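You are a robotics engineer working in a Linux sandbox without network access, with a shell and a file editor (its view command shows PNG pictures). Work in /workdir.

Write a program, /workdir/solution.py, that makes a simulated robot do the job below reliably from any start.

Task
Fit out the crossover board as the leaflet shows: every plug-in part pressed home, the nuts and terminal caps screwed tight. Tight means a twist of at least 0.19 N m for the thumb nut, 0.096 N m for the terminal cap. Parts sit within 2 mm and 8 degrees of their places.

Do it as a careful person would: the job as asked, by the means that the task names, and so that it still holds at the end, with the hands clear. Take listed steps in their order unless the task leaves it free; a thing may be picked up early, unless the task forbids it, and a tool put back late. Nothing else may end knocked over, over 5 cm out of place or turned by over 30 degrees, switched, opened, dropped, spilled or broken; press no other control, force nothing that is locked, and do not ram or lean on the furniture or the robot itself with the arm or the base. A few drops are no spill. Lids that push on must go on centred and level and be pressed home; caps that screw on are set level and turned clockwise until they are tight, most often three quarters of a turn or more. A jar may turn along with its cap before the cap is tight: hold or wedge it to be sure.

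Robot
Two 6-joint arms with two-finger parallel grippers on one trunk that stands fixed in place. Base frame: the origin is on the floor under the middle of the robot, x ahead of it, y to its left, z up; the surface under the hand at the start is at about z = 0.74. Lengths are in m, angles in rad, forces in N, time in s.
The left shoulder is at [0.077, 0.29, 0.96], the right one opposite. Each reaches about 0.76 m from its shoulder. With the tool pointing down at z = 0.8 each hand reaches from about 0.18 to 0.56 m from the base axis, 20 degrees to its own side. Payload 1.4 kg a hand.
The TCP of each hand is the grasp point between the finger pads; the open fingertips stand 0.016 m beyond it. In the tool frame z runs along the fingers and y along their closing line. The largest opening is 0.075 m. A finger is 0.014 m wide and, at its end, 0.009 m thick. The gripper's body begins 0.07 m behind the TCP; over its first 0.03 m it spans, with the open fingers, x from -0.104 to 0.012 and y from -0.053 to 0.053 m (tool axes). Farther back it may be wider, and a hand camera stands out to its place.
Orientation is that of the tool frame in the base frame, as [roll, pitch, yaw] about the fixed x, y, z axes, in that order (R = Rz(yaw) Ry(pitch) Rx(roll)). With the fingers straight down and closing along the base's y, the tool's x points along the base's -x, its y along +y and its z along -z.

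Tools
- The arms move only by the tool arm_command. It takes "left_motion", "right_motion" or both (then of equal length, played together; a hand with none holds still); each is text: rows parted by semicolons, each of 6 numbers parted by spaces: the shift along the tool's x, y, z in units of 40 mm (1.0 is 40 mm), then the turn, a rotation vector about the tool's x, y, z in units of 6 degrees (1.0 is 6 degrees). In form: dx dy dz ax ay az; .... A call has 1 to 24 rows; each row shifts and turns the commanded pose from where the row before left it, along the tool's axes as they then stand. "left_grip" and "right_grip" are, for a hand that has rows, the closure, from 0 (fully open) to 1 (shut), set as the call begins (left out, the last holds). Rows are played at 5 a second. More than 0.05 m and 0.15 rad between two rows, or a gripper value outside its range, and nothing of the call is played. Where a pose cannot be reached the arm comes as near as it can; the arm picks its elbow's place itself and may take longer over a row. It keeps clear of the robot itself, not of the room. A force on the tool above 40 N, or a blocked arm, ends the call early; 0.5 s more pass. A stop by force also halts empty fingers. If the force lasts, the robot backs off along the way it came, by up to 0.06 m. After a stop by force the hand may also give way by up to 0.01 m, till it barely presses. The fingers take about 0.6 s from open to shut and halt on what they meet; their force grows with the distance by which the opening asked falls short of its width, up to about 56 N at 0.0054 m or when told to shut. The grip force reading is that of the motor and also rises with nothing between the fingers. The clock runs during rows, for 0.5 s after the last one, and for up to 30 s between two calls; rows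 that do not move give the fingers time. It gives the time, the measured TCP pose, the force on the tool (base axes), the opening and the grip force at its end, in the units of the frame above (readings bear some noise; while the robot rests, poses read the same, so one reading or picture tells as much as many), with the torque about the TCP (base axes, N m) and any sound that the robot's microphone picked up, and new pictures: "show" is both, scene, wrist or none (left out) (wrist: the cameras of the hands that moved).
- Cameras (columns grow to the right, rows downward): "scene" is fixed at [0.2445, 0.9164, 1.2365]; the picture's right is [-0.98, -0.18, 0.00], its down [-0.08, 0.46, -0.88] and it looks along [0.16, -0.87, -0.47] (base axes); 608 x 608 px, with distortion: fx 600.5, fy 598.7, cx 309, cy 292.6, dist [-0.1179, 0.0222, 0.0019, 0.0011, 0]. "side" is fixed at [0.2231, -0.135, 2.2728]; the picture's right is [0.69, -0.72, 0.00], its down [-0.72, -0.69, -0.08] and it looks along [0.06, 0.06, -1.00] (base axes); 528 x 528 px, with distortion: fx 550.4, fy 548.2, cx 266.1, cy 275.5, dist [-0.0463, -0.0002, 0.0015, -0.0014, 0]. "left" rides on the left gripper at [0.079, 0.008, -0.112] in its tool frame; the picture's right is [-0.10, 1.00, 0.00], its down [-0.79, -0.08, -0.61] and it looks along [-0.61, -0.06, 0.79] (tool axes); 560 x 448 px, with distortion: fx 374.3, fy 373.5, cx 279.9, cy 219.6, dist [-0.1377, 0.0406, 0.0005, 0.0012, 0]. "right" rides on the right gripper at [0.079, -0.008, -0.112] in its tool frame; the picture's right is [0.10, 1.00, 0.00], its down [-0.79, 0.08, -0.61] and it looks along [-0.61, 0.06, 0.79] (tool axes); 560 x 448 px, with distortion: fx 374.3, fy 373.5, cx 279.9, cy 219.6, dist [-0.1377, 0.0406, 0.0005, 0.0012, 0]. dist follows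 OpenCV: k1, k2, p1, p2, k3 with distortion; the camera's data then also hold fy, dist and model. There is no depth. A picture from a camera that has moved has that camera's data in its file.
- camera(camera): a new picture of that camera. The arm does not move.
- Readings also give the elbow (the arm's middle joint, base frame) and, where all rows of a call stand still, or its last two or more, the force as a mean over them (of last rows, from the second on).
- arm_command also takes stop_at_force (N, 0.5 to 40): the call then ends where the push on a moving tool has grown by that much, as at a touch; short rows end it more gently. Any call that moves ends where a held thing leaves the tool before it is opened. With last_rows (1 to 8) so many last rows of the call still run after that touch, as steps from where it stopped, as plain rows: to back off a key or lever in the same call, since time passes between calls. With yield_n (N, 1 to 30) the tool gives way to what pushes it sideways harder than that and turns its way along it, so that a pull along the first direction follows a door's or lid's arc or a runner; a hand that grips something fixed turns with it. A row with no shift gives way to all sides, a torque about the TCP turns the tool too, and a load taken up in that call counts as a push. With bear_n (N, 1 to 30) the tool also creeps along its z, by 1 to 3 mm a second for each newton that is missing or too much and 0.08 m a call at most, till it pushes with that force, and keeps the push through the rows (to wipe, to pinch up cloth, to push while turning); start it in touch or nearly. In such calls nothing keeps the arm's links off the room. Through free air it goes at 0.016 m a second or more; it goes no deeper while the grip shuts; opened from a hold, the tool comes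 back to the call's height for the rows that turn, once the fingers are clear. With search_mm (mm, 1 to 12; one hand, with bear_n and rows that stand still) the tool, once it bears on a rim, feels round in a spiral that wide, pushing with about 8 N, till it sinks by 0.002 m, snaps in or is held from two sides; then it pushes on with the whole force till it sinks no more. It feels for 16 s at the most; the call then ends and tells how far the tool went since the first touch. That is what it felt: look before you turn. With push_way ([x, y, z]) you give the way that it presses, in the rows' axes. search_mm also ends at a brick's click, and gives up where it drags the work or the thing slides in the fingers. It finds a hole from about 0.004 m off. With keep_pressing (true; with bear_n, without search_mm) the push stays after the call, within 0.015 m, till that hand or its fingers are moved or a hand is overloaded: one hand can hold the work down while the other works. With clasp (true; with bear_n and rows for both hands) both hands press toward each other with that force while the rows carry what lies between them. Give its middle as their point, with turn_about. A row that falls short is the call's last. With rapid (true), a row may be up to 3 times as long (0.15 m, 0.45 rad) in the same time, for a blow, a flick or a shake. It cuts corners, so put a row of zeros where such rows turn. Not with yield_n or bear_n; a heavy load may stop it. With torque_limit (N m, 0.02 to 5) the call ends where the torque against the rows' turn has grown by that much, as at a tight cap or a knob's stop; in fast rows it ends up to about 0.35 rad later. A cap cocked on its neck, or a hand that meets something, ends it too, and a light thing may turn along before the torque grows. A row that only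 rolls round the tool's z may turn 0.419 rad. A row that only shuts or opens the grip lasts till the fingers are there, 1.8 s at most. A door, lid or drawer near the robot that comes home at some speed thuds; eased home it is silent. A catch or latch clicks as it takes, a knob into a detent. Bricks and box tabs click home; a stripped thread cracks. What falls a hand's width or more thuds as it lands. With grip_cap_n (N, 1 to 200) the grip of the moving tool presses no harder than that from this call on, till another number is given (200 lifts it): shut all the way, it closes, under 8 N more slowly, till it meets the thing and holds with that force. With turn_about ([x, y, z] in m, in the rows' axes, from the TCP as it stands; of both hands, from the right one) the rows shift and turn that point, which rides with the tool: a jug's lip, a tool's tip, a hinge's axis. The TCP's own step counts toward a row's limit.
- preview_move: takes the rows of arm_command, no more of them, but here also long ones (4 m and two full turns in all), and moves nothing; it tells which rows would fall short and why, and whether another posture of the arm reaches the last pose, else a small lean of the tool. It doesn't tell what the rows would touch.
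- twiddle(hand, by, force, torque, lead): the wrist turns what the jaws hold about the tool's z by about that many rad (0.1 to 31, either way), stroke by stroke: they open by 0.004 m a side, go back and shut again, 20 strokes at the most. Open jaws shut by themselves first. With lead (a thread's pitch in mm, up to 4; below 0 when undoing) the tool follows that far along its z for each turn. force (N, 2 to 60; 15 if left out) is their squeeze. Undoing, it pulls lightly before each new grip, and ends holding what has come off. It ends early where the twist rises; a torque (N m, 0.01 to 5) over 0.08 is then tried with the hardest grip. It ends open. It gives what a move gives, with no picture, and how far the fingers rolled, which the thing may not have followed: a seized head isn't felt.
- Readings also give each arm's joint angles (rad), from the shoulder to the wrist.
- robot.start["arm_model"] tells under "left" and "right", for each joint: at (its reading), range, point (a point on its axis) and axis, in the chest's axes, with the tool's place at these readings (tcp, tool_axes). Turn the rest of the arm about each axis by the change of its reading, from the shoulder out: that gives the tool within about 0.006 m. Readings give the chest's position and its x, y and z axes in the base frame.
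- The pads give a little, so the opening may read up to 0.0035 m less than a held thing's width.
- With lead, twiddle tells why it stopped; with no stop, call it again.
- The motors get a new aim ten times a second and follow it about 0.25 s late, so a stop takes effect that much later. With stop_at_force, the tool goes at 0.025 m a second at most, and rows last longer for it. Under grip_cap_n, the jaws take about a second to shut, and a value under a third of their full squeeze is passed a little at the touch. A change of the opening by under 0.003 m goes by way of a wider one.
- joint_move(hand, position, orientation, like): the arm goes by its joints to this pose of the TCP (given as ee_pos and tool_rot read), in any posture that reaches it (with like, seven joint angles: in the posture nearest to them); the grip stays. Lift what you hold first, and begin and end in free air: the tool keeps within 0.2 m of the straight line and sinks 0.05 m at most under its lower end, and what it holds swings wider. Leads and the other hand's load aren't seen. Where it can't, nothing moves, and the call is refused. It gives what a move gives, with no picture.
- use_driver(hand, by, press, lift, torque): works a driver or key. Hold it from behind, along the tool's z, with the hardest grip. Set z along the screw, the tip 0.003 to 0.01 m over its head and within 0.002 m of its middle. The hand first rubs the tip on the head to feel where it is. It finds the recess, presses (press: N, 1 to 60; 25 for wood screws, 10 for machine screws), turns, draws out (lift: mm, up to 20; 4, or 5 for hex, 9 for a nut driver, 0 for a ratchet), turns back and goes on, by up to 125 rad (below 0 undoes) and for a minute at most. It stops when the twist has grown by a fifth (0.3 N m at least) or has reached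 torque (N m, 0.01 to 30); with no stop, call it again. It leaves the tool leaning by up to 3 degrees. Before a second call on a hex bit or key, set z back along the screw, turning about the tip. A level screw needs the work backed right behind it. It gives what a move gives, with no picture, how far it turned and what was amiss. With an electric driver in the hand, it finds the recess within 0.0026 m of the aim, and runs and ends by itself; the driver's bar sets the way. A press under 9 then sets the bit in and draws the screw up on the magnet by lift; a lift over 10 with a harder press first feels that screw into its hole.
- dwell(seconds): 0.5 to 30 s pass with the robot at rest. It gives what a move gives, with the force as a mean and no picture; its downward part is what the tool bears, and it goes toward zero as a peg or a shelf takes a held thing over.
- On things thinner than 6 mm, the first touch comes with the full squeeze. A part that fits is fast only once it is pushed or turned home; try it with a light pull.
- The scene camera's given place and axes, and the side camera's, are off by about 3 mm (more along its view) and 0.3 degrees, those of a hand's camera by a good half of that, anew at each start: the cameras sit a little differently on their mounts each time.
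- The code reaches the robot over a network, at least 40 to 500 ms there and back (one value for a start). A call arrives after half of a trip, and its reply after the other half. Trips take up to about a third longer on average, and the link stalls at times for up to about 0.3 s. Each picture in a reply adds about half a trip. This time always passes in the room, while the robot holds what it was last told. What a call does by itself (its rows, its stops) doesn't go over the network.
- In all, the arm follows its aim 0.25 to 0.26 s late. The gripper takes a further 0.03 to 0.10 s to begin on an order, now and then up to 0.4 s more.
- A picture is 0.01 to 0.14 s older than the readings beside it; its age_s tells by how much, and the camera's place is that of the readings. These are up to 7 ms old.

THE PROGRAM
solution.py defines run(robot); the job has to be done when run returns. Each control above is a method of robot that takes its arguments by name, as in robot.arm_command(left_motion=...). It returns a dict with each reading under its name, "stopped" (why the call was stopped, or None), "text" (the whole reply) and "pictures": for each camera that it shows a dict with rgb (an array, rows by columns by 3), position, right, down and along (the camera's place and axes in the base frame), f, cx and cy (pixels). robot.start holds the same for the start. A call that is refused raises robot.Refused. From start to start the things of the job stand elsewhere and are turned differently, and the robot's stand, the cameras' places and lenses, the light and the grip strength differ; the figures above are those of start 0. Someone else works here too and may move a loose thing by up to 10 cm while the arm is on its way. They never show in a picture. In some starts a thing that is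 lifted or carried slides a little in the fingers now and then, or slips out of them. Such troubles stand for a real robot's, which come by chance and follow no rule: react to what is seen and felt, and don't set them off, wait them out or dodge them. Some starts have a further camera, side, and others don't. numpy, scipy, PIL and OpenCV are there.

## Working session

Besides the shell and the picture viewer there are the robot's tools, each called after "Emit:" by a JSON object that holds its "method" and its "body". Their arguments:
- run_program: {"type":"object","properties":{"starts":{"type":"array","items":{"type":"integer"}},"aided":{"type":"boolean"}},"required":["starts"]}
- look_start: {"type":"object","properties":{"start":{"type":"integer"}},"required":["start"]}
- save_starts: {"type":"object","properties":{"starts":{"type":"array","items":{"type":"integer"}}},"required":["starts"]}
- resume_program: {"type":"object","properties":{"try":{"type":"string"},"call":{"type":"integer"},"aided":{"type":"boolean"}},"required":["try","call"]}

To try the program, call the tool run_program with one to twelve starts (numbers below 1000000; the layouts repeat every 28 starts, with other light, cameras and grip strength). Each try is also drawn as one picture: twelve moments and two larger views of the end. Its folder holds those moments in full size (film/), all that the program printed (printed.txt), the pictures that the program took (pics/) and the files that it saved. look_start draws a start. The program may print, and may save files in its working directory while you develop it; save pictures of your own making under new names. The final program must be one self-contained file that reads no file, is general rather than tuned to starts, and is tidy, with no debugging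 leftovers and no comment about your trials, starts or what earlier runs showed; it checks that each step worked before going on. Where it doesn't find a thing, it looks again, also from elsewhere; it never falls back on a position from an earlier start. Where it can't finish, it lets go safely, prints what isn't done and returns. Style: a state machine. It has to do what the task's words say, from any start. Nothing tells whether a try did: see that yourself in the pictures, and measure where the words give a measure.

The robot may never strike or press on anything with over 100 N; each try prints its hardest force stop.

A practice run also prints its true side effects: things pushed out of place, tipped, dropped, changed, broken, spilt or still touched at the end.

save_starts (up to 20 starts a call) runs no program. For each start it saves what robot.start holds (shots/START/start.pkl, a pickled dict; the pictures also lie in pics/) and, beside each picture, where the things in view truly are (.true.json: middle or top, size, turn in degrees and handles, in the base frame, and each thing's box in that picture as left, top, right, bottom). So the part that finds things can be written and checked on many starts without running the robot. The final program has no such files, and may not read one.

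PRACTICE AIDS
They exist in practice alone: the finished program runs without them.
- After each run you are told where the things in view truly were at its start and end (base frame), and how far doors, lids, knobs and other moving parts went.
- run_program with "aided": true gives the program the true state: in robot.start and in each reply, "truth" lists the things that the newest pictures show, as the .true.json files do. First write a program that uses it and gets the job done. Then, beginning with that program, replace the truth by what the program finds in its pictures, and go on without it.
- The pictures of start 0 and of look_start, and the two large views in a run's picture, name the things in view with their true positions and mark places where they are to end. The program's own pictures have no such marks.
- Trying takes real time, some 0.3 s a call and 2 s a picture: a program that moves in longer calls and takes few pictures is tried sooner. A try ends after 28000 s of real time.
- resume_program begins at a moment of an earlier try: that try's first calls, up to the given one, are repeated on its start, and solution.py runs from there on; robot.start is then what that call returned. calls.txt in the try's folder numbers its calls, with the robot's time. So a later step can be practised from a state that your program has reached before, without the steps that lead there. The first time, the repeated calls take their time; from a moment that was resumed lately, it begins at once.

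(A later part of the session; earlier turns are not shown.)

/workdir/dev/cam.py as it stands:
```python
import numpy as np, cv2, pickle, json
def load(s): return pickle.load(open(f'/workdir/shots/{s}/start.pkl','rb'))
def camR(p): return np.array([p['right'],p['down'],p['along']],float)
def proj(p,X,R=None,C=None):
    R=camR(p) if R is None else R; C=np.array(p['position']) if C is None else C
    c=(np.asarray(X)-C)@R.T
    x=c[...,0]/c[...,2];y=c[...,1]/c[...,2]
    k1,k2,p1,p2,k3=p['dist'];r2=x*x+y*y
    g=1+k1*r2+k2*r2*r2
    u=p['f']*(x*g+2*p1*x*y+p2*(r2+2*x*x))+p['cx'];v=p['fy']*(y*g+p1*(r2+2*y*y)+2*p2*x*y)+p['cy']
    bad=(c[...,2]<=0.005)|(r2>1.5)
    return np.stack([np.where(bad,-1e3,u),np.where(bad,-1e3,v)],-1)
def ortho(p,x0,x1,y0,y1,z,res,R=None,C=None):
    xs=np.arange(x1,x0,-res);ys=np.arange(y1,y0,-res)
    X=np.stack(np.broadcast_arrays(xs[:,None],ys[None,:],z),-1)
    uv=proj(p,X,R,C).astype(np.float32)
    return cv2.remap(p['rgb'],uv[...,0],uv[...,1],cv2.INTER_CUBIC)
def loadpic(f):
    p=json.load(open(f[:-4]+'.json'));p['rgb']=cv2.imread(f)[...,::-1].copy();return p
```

View /workdir/dev/t.png

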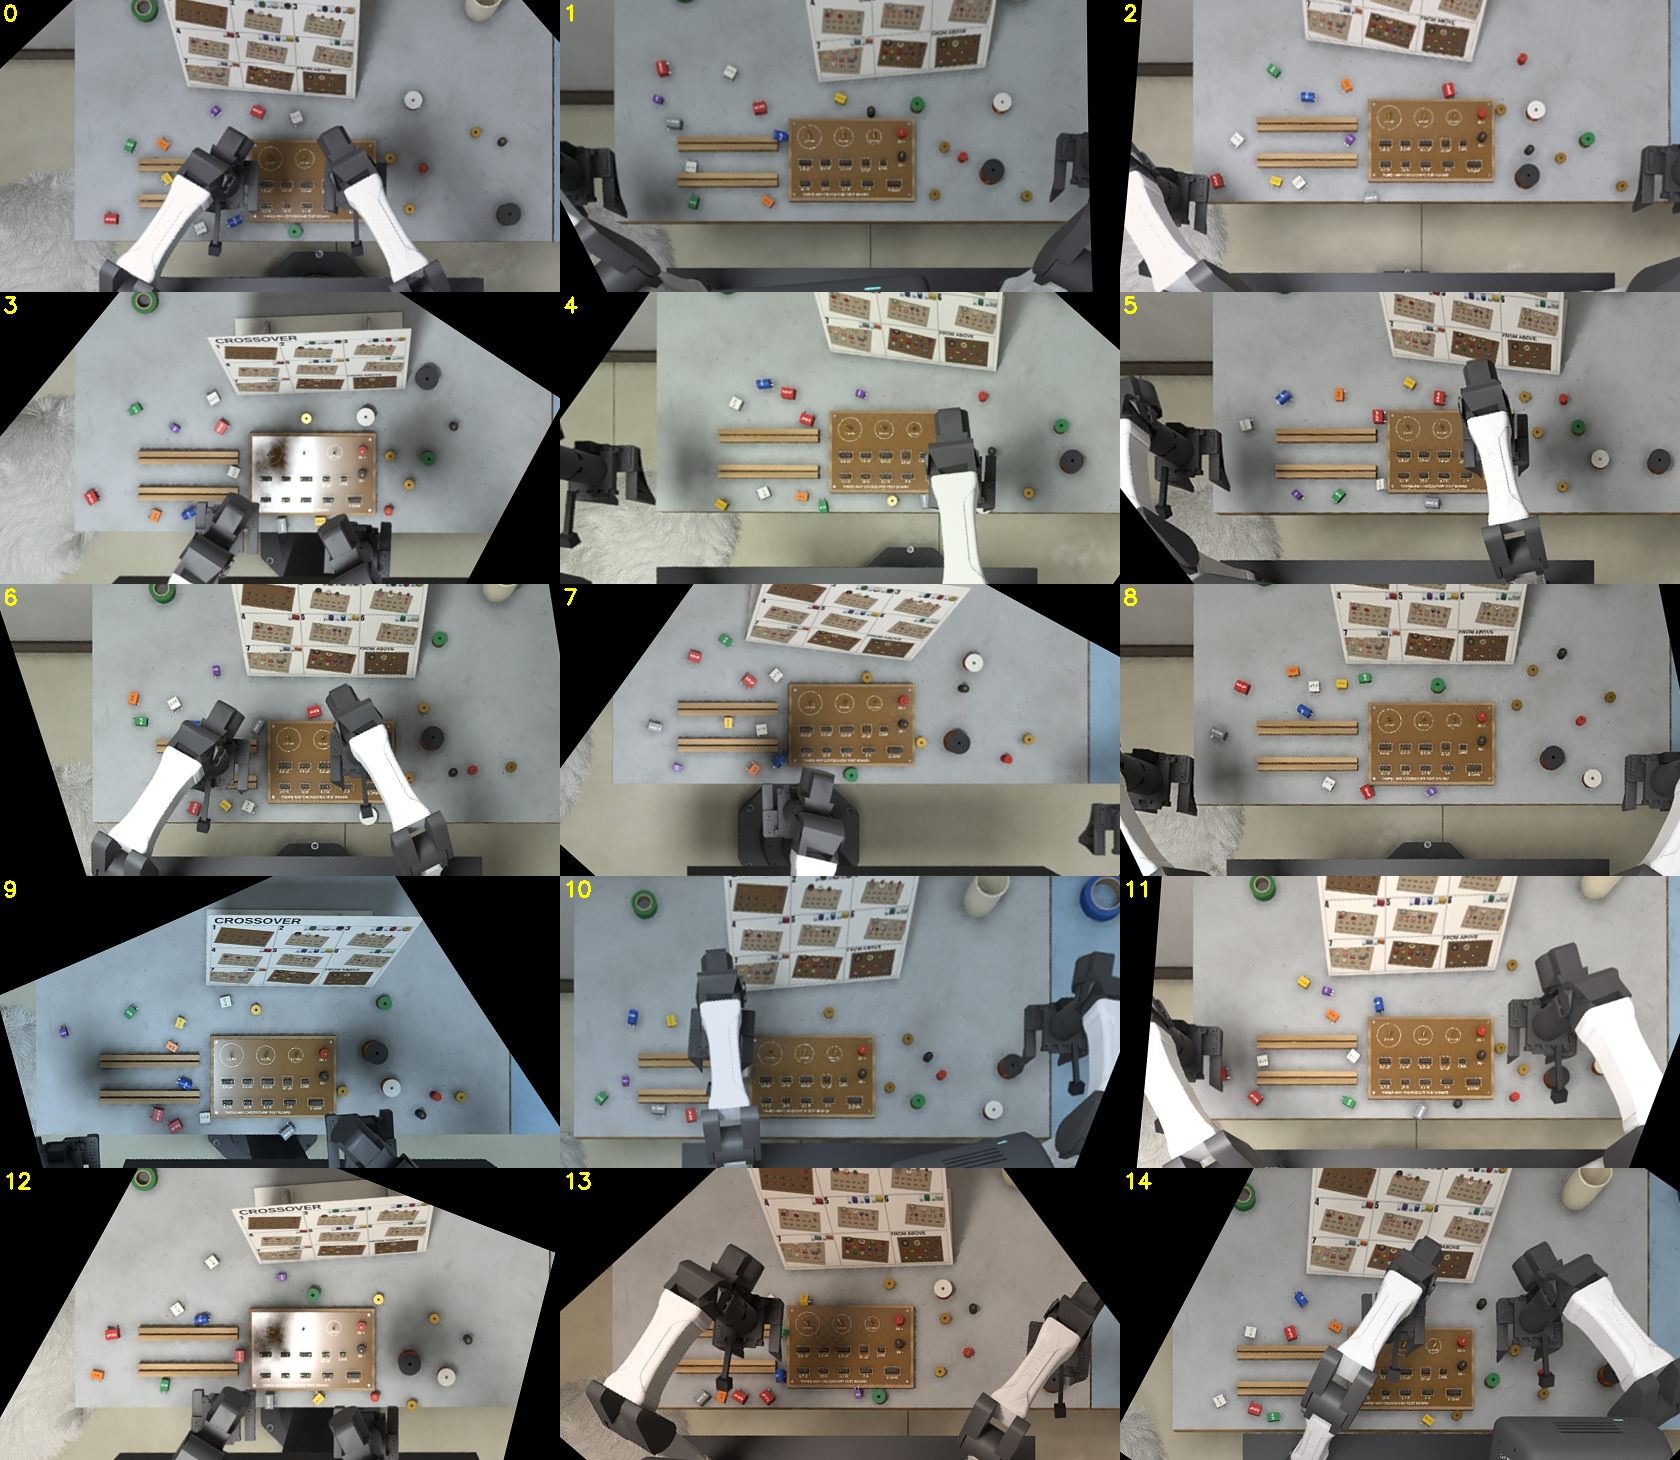

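View /workdir/dev/t2.png

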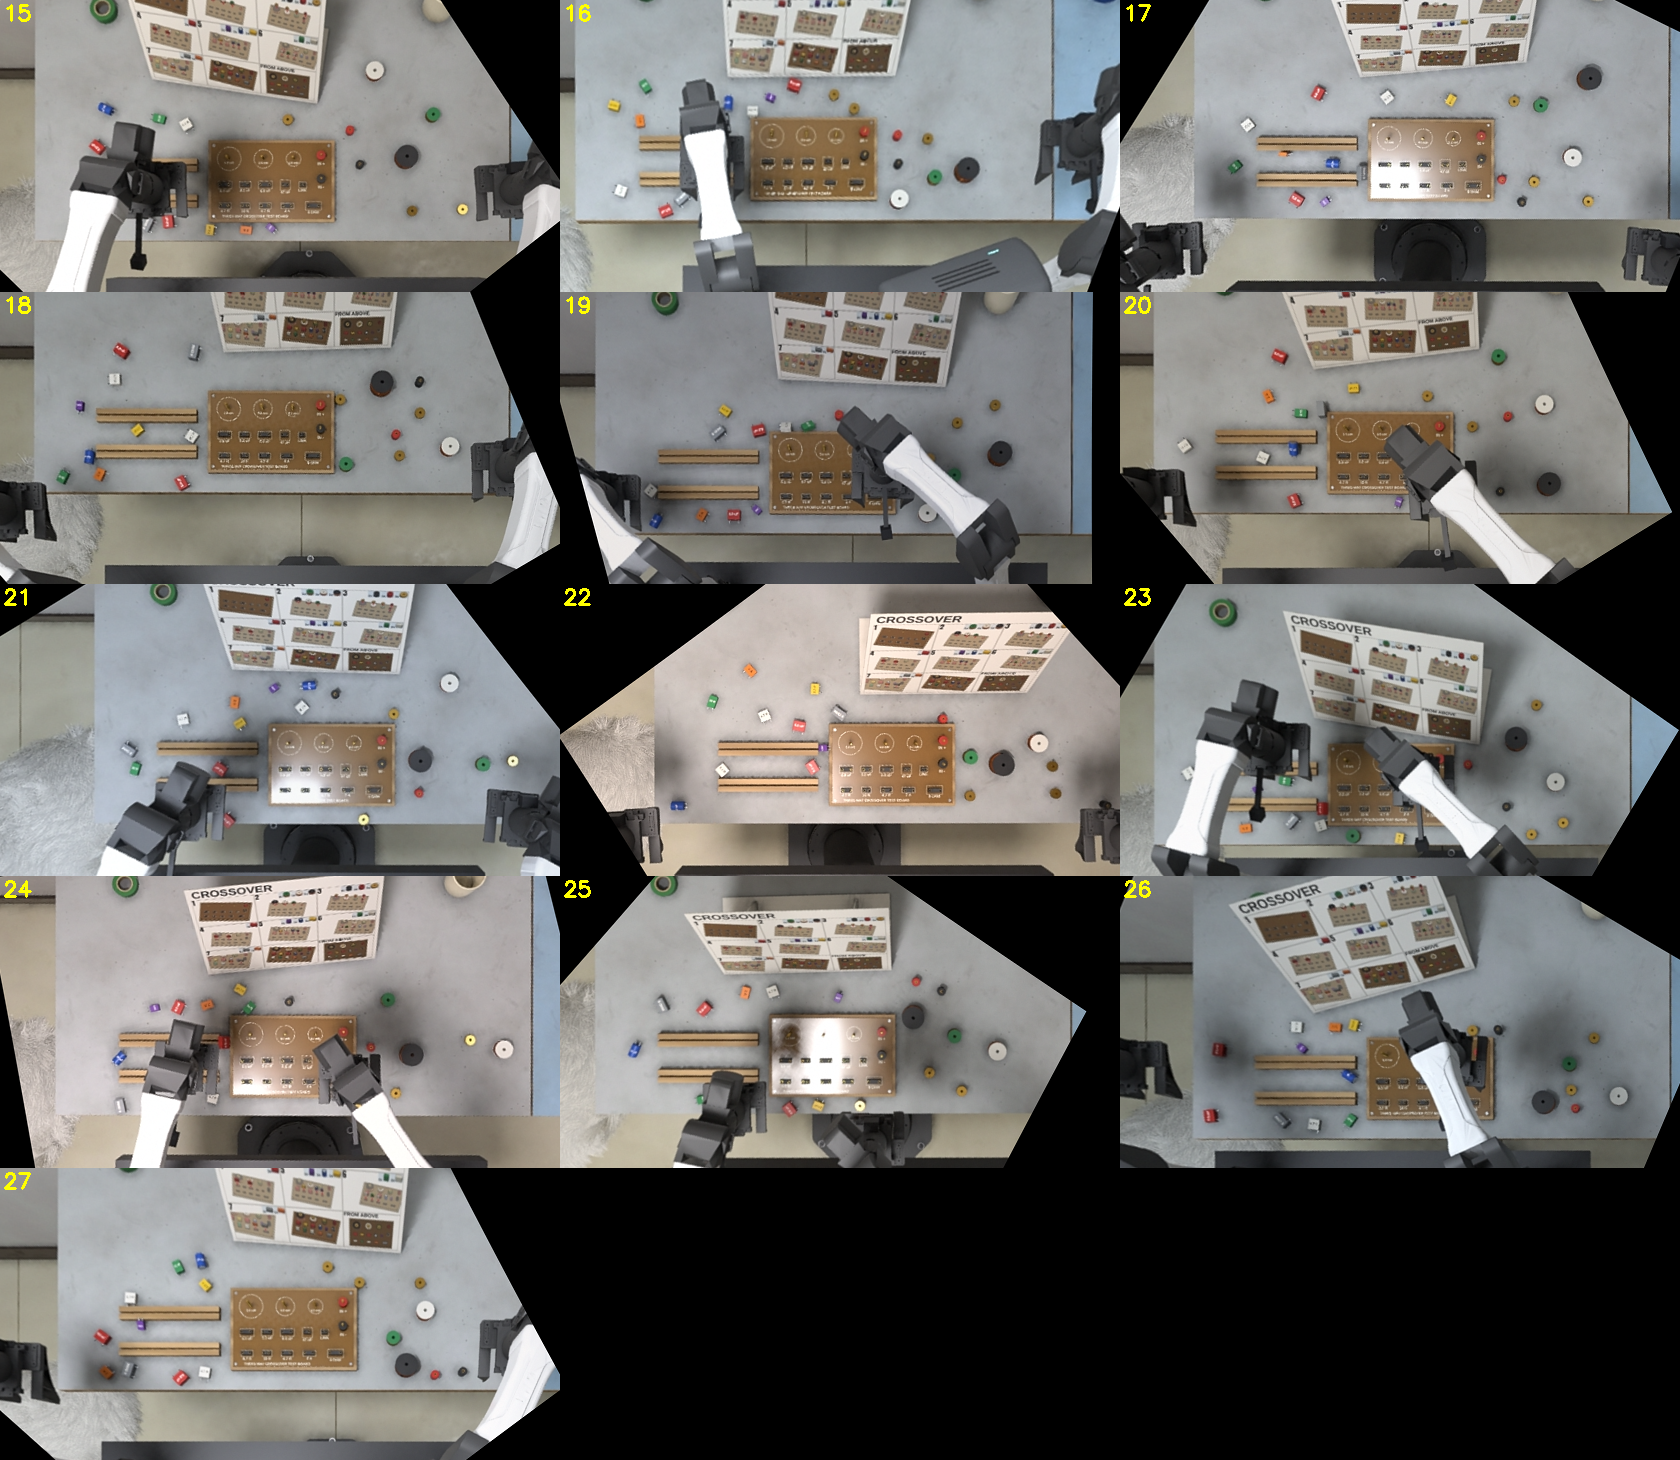

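```bash
cd /workdir; cat > dev/kin0.py <<'E'
import pickle,numpy as np
from cam import *
np.set_printoptions(precision=4,suppress=True,linewidth=200)
out=[]
for s in range(0,40,3):
  d=load(s)
  for h in ('left','right'):
    m=d['arm_model'][h];P=np.array(m['point'])[[0,1,3,4,5,6]];A=np.array(m['axis'])[[0,1,3,4,5,6]];q=np.array(m['at'])[[0,1,3,4,5,6]]
    sg=1 if h=='right' else -1
    psi=sg*q[0];e=np.array([np.cos(psi),np.sin(psi),0]);n=np.array([-e[1],e[0],0])
    rz=np.c_[(P-P[0])@e,(P-P[0])@n,P[:,2]]
    u=rz[2]-rz[1];f=rz[3]-rz[2]
    # W: intersection of axes 5, 6
    t=np.linalg.lstsq(np.c_[A[4],-A[5]],P[5]-P[4],rcond=None)[0];W=P[4]+t[0]*A[4]
    T=np.array(m['tool_axes']);tcp=np.array(m['tcp'])
    w=W-P[3]
    print(s,h[0],rz[1],'L1 %.4f %.4f L2 %.4f %.4f'%(np.linalg.norm(u),np.arctan2(u[0],u[2])-q[1],np.linalg.norm(f),np.arctan2(f[0],f[2])-q[1]-q[2]),'L3 %.4f %.4f'%(np.linalg.norm(w),np.arctan2(w@e,w[2])%(2*np.pi)-q[1]-q[2]-q[3]),w@n,T@(tcp-W),tcp+d['chest position']-d[h+'_ee_pos'])
E
cd dev; python3 kin0.py | head -16
python3 - <<'E'
from cam import *
for s in range(0,40):
    d=load(s)
    im=ortho(d['pictures']['side'],0.12,0.85,-0.65,0.75,0.75,0.0025)
    h=cv2.cvtColor(im,cv2.COLOR_RGB2HSV)
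    m=((h[...,0]>8)&(h[...,0]<25)&(h[...,1]>70)).astype(np.float32)
    k=np.zeros((92,236),np.float32);k[:]=-0.5;k[5:87,106:231]=1;k[25:38,0:95]=1.5;k[61:74,0:95]=1.5
    r=cv2.matchTemplate(m,k,cv2.TM_CCORR);v,u=np.unravel_index(r.argmax(),r.shape)
    print(s,round(0.85-0.0025*(v+46),3),round(0.75-0.0025*(u+168.5),3),end=' | ')
E
```

```text
0 l [0.02 0.   0.  ] L1 0.2640 -0.0003 L2 0.2523 -0.2399 L3 0.0740 -0.0001 2.810140361192457e-05 [0.0441 0.     0.1662] [0. 0. 0.]
0 r [0.0199 0.     0.    ] L1 0.2640 0.0003 L2 0.2522 -0.2401 L3 0.0740 0.0001 -8.511601371881791e-05 [0.044  0.     0.1663] [0.0001 0.0002 0.    ]
3 l [ 0.02 -0.    0.  ] L1 0.2640 -0.0001 L2 0.2522 -0.2402 L3 0.0740 -0.0007 1.2016507865063063e-05 [ 0.044  -0.      0.1663] [ 0.     -0.      0.0002]
3 r [0.02 0.   0.  ] L1 0.2640 0.0002 L2 0.2523 -0.2400 L3 0.0740 0.0009 -5.491491097287006e-05 [0.044  0.     0.1663] [-0.0001  0.      0.    ]
6 l [ 0.02 -0.    0.  ] L1 0.2640 -0.0002 L2 0.2523 -0.2403 L3 0.0741 0.0006 0.00010347062665399567 [ 0.044  -0.      0.1663] [ 0.0001  0.0003 -0.0002]
6 r [ 0.02 -0.    0.  ] L1 0.2640 -0.0002 L2 0.2522 -0.2403 L3 0.0740 -0.0001 -6.752750460615941e-05 [0.0439 0.     0.1663] [0.0002 0.0001 0.0001]
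9 l [ 0.02 -0.    0.  ] L1 0.2640 -0.0003 L2 0.2523 -0.2400 L3 0.0740 -0.0002 3.325932013279675e-05 [0.044  0.     0.1662] [0.     0.0001 0.0001]
9 r [0.02   0.0001 0.    ] L1 0.2640 -0.0001 L2 0.2523 -0.2403 L3 0.0740 0.0009 -2.524037996894879e-05 [0.044  0.     0.1663] [0.0002 0.0001 0.0001]
12 l [ 0.02   -0.0001  0.    ] L1 0.2640 -0.0001 L2 0.2522 -0.2402 L3 0.0741 -0.0008 1.5792482034345003e-06 [0.0441 0.0001 0.1663] [-0.0002  0.     -0.0001]
12 r [0.02   0.0001 0.    ] L1 0.2640 -0.0000 L2 0.2523 -0.2401 L3 0.0740 -0.0001 5.953139400159936e-05 [ 0.044  -0.0001  0.1663] [-0.0001 -0.0001  0.    ]
15 l [ 0.02 -0.    0.  ] L1 0.2640 -0.0002 L2 0.2523 -0.2402 L3 0.0739 0.0002 4.0598431727499345e-05 [0.044  0.     0.1663] [-0.0002  0.     -0.0001]
15 r [0.0199 0.0001 0.    ] L1 0.2640 0.0001 L2 0.2523 -0.2403 L3 0.0740 -0.0002 1.3963460904376246e-05 [ 0.0441 -0.      0.1663] [-0.0003  0.     -0.0001]
18 l [ 0.0199 -0.      0.    ] L1 0.2640 0.0001 L2 0.2522 -0.2405 L3 0.0741 -0.0007 -2.9545303493526997e-05 [0.044  0.     0.1663] [ 0.0002 -0.0001 -0.0002]
18 r [0.02 0.   0.  ] L1 0.2640 -0.0000 L2 0.2522 -0.2399 L3 0.0741 -0.0002 -2.547848817613262e-06 [0.044  0.     0.1663] [ 0.0002 -0.0002 -0.    ]
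21 l [ 0.02   -0.0001  0.    ] L1 0.2640 0.0000 L2 0.2522 -0.2400 L3 0.0740 -0.0004 -6.605398828963058e-05 [0.044  0.0001 0.1663] [0.0002 0.0002 0.    ]
21 r [0.02 0.   0.  ] L1 0.2640 -0.0004 L2 0.2522 -0.2401 L3 0.0740 -0.0004 -3.554516502970349e-05 [ 0.0439 -0.      0.1663] [0.0003 0.     0.    ]
0 0.4 -0.031 | 1 0.452 0.021 | 2 0.5 -0.029 | 3 0.402 -0.031 | 4 0.452 -0.081 | 5 0.452 -0.074 | 6 0.405 -0.076 | 7 0.502 0.021 | 8 0.452 -0.029 | 9 0.352 0.071 | 10 0.35 0.121 | 11 0.397 -0.026 | 12 0.4 -0.031 | 13 0.405 0.024 | 14 0.35 0.021 | 15 0.397 0.069 | 16 0.452 0.116 | 17 0.455 -0.029 | 18 0.502 0.071 | 19 0.4 0.069 | 20 0.45 0.076 | 21 0.402 -0.079 | 22 0.402 -0.079 | 23 0.35 0.074 | 24 0.402 0.019 | 25 0.405 0.069 | 26 0.345 -0.026 | 27 0.45 0.016 | 28 0.405 -0.031 | 29 0.45 0.026 | 30 0.505 -0.029 | 31 0.402 -0.031 | 32 0.447 -0.081 | 33 0.447 -0.071 | 34 0.4 -0.081 | 35 0.505 0.016 | 36 0.452 -0.026 | 37 0.35 0.069 | 38 0.355 0.116 | 39 0.402 -0.036 | 
```

```bash
cd /workdir; cat > dev/base1.py <<'E'
import numpy as np, time, pickle
from scipy.spatial.transform import Rotation as Rot
np.set_printoptions(precision=4,suppress=True,linewidth=200)
def rx(a): c,s=np.cos(a),np.sin(a);return np.array([[1,0,0],[0,c,-s],[0,s,c]])
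def ry(a): c,s=np.cos(a),np.sin(a);return np.array([[c,0,s],[0,1,0],[-s,0,c]])
def rz(a): c,s=np.cos(a),np.sin(a);return np.array([[c,-s,0],[s,c,0],[0,0,1]])
DOWN=np.diag([-1.,1,-1])
def orient(yaw=0,tilt=0,side=0):
    return rz(np.radians(yaw))@rx(np.radians(side))@ry(-np.radians(tilt))@DOWN
OFF=np.array([0.044,0,0.1663]);L1,L2,L3,BEND=0.264,0.2522,0.074,0.2402
LO=np.array([-2.5,-1.53,0.36,-1.52,-1.5,-2.04]);HI=np.array([2.5,2.05,3.03,1.52,1.5,2.04])
def base(h): return np.array([0.06,0.3 if h=='left' else -0.3,0.96])
def fk(h,q):
    a=q[1];b=q[1]+q[2]-BEND;c=q[1]+q[2]+q[3]
    r=0.02+L1*np.sin(a)+L2*np.sin(b)+L3*np.sin(c);z=L1*np.cos(a)+L2*np.cos(b)+L3*np.cos(c)
    R=rz(q[0])@ry(c)@rx(q[4])@rz(q[5])
    return base(h)+np.array([r*np.cos(q[0]),r*np.sin(q[0]),z])+R@OFF,R
def ik(h,p,R):
    w=p-R@OFF-base(h);psi=np.arctan2(w[1],w[0]);M=rz(-psi)@R
    c=np.arctan2(M[0,2],M[2,2])%(2*np.pi);a5=-np.arcsin(M[1,2]);a6=np.arctan2(M[1,0],M[1,1])
    r=np.hypot(w[0],w[1])-0.02-L3*np.sin(c);z=w[2]-L3*np.cos(c)
    k=(r*r+z*z-L1*L1-L2*L2)/(2*L1*L2)
    if abs(k)>1: return None
    e=np.arccos(k);a=np.arctan2(r,z)-np.arctan2(L2*np.sin(e),L1+L2*np.cos(e))
    return np.array([psi,a,e+BEND,c-a-e-BEND,a5,a6])
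def ok(h,p,R,m=0.03):
    q=ik(h,np.array(p,float),R);return q is not None and np.all(q>LO+m) and np.all(q<HI-m)
def joints(r,h):
    q=np.array(r[h+'_joint angles'])[[0,1,3,4,5,6]];s=1 if h=='right' else -1
    return np.array([s*q[0],q[1],q[2],q[3],s*(q[4]-np.pi/2),s*q[5]])
def pose(r,h):
    return np.array(r[h+'_ee_pos']), Rot.from_euler('xyz',r[h+'_tool_rot']).as_matrix()
def txt(rs): return ';'.join(' '.join(f'{v:.6f}' for v in r) for r in rs)
def torows(p,R,way):
    out=[]
    for p1,R1 in way:
        out.append(np.r_[R.T@(p1-p)/0.04,np.degrees(Rot.from_matrix(R.T@R1).as_rotvec())/6]);p,R=p1,R1
    return out
class H:
    def __init__(s,robot,h):
        s.robot=robot;s.h=h;s.p,s.R=pose(robot.start,h);s.r=robot.start;s.log=[];s.verbose=True
    def play(s,way,grip=None,**kw):
        rs=torows(s.p,s.R,way);t=time.time()
        while rs:
            a={s.h+'_motion':txt(rs[:24])};rs=rs[24:]
            if grip is not None:a[s.h+'_grip']=grip
            s.r=s.robot.arm_command(**a,**kw)
        s.p,s.R=way[-1]
        q,Q=pose(s.r,s.h)
        s.log.append(dict(cmd=(s.p,s.R),r={k:v for k,v in s.r.items() if k!='text'}))
        qc=ik(s.h,s.p,s.R)
        if s.verbose: print(s.h[0],np.round(s.p,4),'e',np.round((q-s.p)*1e3,1),'dq',None if qc is None else np.round((ik(s.h,q,Q)-qc)*1e3,1),'F',s.r[s.h+'_wrist_force'],'w',s.r[s.h+'_grip_width'],s.r[s.h+'_grasp_force'],s.r['stopped'],'t',s.r['clock'])
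        return s.r
    def go(s,p,R,step=0.03,ang=0.12,hold=0,**kw):
        p=np.array(p,float);rv=Rot.from_matrix(s.R.T@R).as_rotvec()
        n=int(max(1,np.ceil(np.linalg.norm(p-s.p)/step),np.ceil(np.linalg.norm(rv)/ang)))
        way=[(s.p+(p-s.p)*i/n,s.R@Rot.from_rotvec(rv*i/n).as_matrix()) for i in range(1,n+1)]
        return s.play(way+[way[-1]]*hold,**kw)
    def goj(s,p,R,step=0.035,ang=0.13,hold=0,**kw):
        q0=ik(s.h,s.p,s.R);q1=ik(s.h,np.array(p,float),R);n=1
        while True:
            way=[fk(s.h,q0+(q1-q0)*i/n) for i in range(1,n+1)]
            rs=np.array(torows(s.p,s.R,way))
            if np.linalg.norm(rs[:,:3],axis=1).max()*0.04<step and np.radians(np.linalg.norm(rs[:,3:],axis=1).max()*6)<ang:break
            n+=1
        return s.play(way+[way[-1]]*hold,**kw)
    def anchor(s): s.p,s.R=pose(s.r,s.h)
def board_guess(robot):
    import cv2
    p=robot.start['pictures']['side'];xs=np.arange(0.85,0.12,-0.0025);ys=np.arange(0.75,-0.65,-0.0025)
    X=np.stack(np.broadcast_arrays(xs[:,None],ys[None,:],0.75),-1)
    c=(X-p['position'])@np.array([p['right'],p['down'],p['along']]).T
    x=c[...,0]/c[...,2];y=c[...,1]/c[...,2];g=1+p['dist'][0]*(x*x+y*y)
    im=cv2.remap(p['rgb'],(p['f']*x*g+p['cx']).astype('f4'),(p['fy']*y*g+p['cy']).astype('f4'),1)
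    h=cv2.cvtColor(im,cv2.COLOR_RGB2HSV)
    m=((h[...,0]>8)&(h[...,0]<25)&(h[...,1]>70)).astype(np.float32)
    k=np.zeros((92,236),np.float32);k[:]=-0.5;k[5:87,106:231]=1;k[25:38,0:95]=1.5;k[61:74,0:95]=1.5
    r=cv2.matchTemplate(m,k,cv2.TM_CCORR);v,u=np.unravel_index(r.argmax(),r.shape)
    return np.array([0.85-0.0025*(v+46),0.75-0.0025*(u+168.5),0.755])
E
cat dev/base1.py > solution.py; cat >> solution.py <<'E'
def run(robot):
    B=board_guess(robot);print(B)
    A={h:H(robot,h) for h in ('left','right')}
    rng=np.random.default_rng(int(robot.start['left_ee_pos'][0]*1e4))
    park={'left':[0.28,0.45,0.98],'right':[0.28,-0.45,0.98]}
    for h in A: A[h].goj(park[h],orient())
    for h in A:
        a=A[h];k=0;prev=None
        poses=[]
        while len(poses)<30:
            R=orient(rng.uniform(-80,80),rng.uniform(-10,45),rng.uniform(-12,12))
            tgt=B+[rng.uniform(-0.07,0.05),rng.uniform(-0.12,0.12),0]
            d=R@np.array([-0.40,0,0.91]);dist=rng.uniform(0.2,0.33)
            p=tgt-d*dist-R@np.array([0.079,0,-0.112])
            cam=p+R@np.array([0.079,0,-0.112])
            if p[2]>0.83 and cam[2]>0.88 and cam[0]>0.2 and ok(h,p,R,0.06) and p[0]<B[0]+0.05: poses.append((p,R))
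        cur=ik(h,a.p,a.R)
        while poses:
            i=int(np.argmin([np.abs(ik(h,*x)-cur).sum() for x in poses]));p,R=poses.pop(i);cur=ik(h,p,R)
            a.goj(p,R,hold=1,show='wrist')
            q,Q=pose(a.r,h)
            if np.linalg.norm(q-a.p)>0.015: print(a.r['text']);a.anchor()
        a.goj(a.p+[0,0,0.05],a.R) if ok(h,a.p+[0,0,0.05],a.R) else None
        a.goj(park[h],orient())
    r=robot.arm_command(left_motion='0 0 0 0 0 0',show='scene');r2=robot.camera(camera='side')
    pickle.dump(dict(B=B,left=A['left'].log,right=A['right'].log,start=robot.start,scene=r,side=r2),open('log.pkl','wb'))
E
```

```text
(no output)
```

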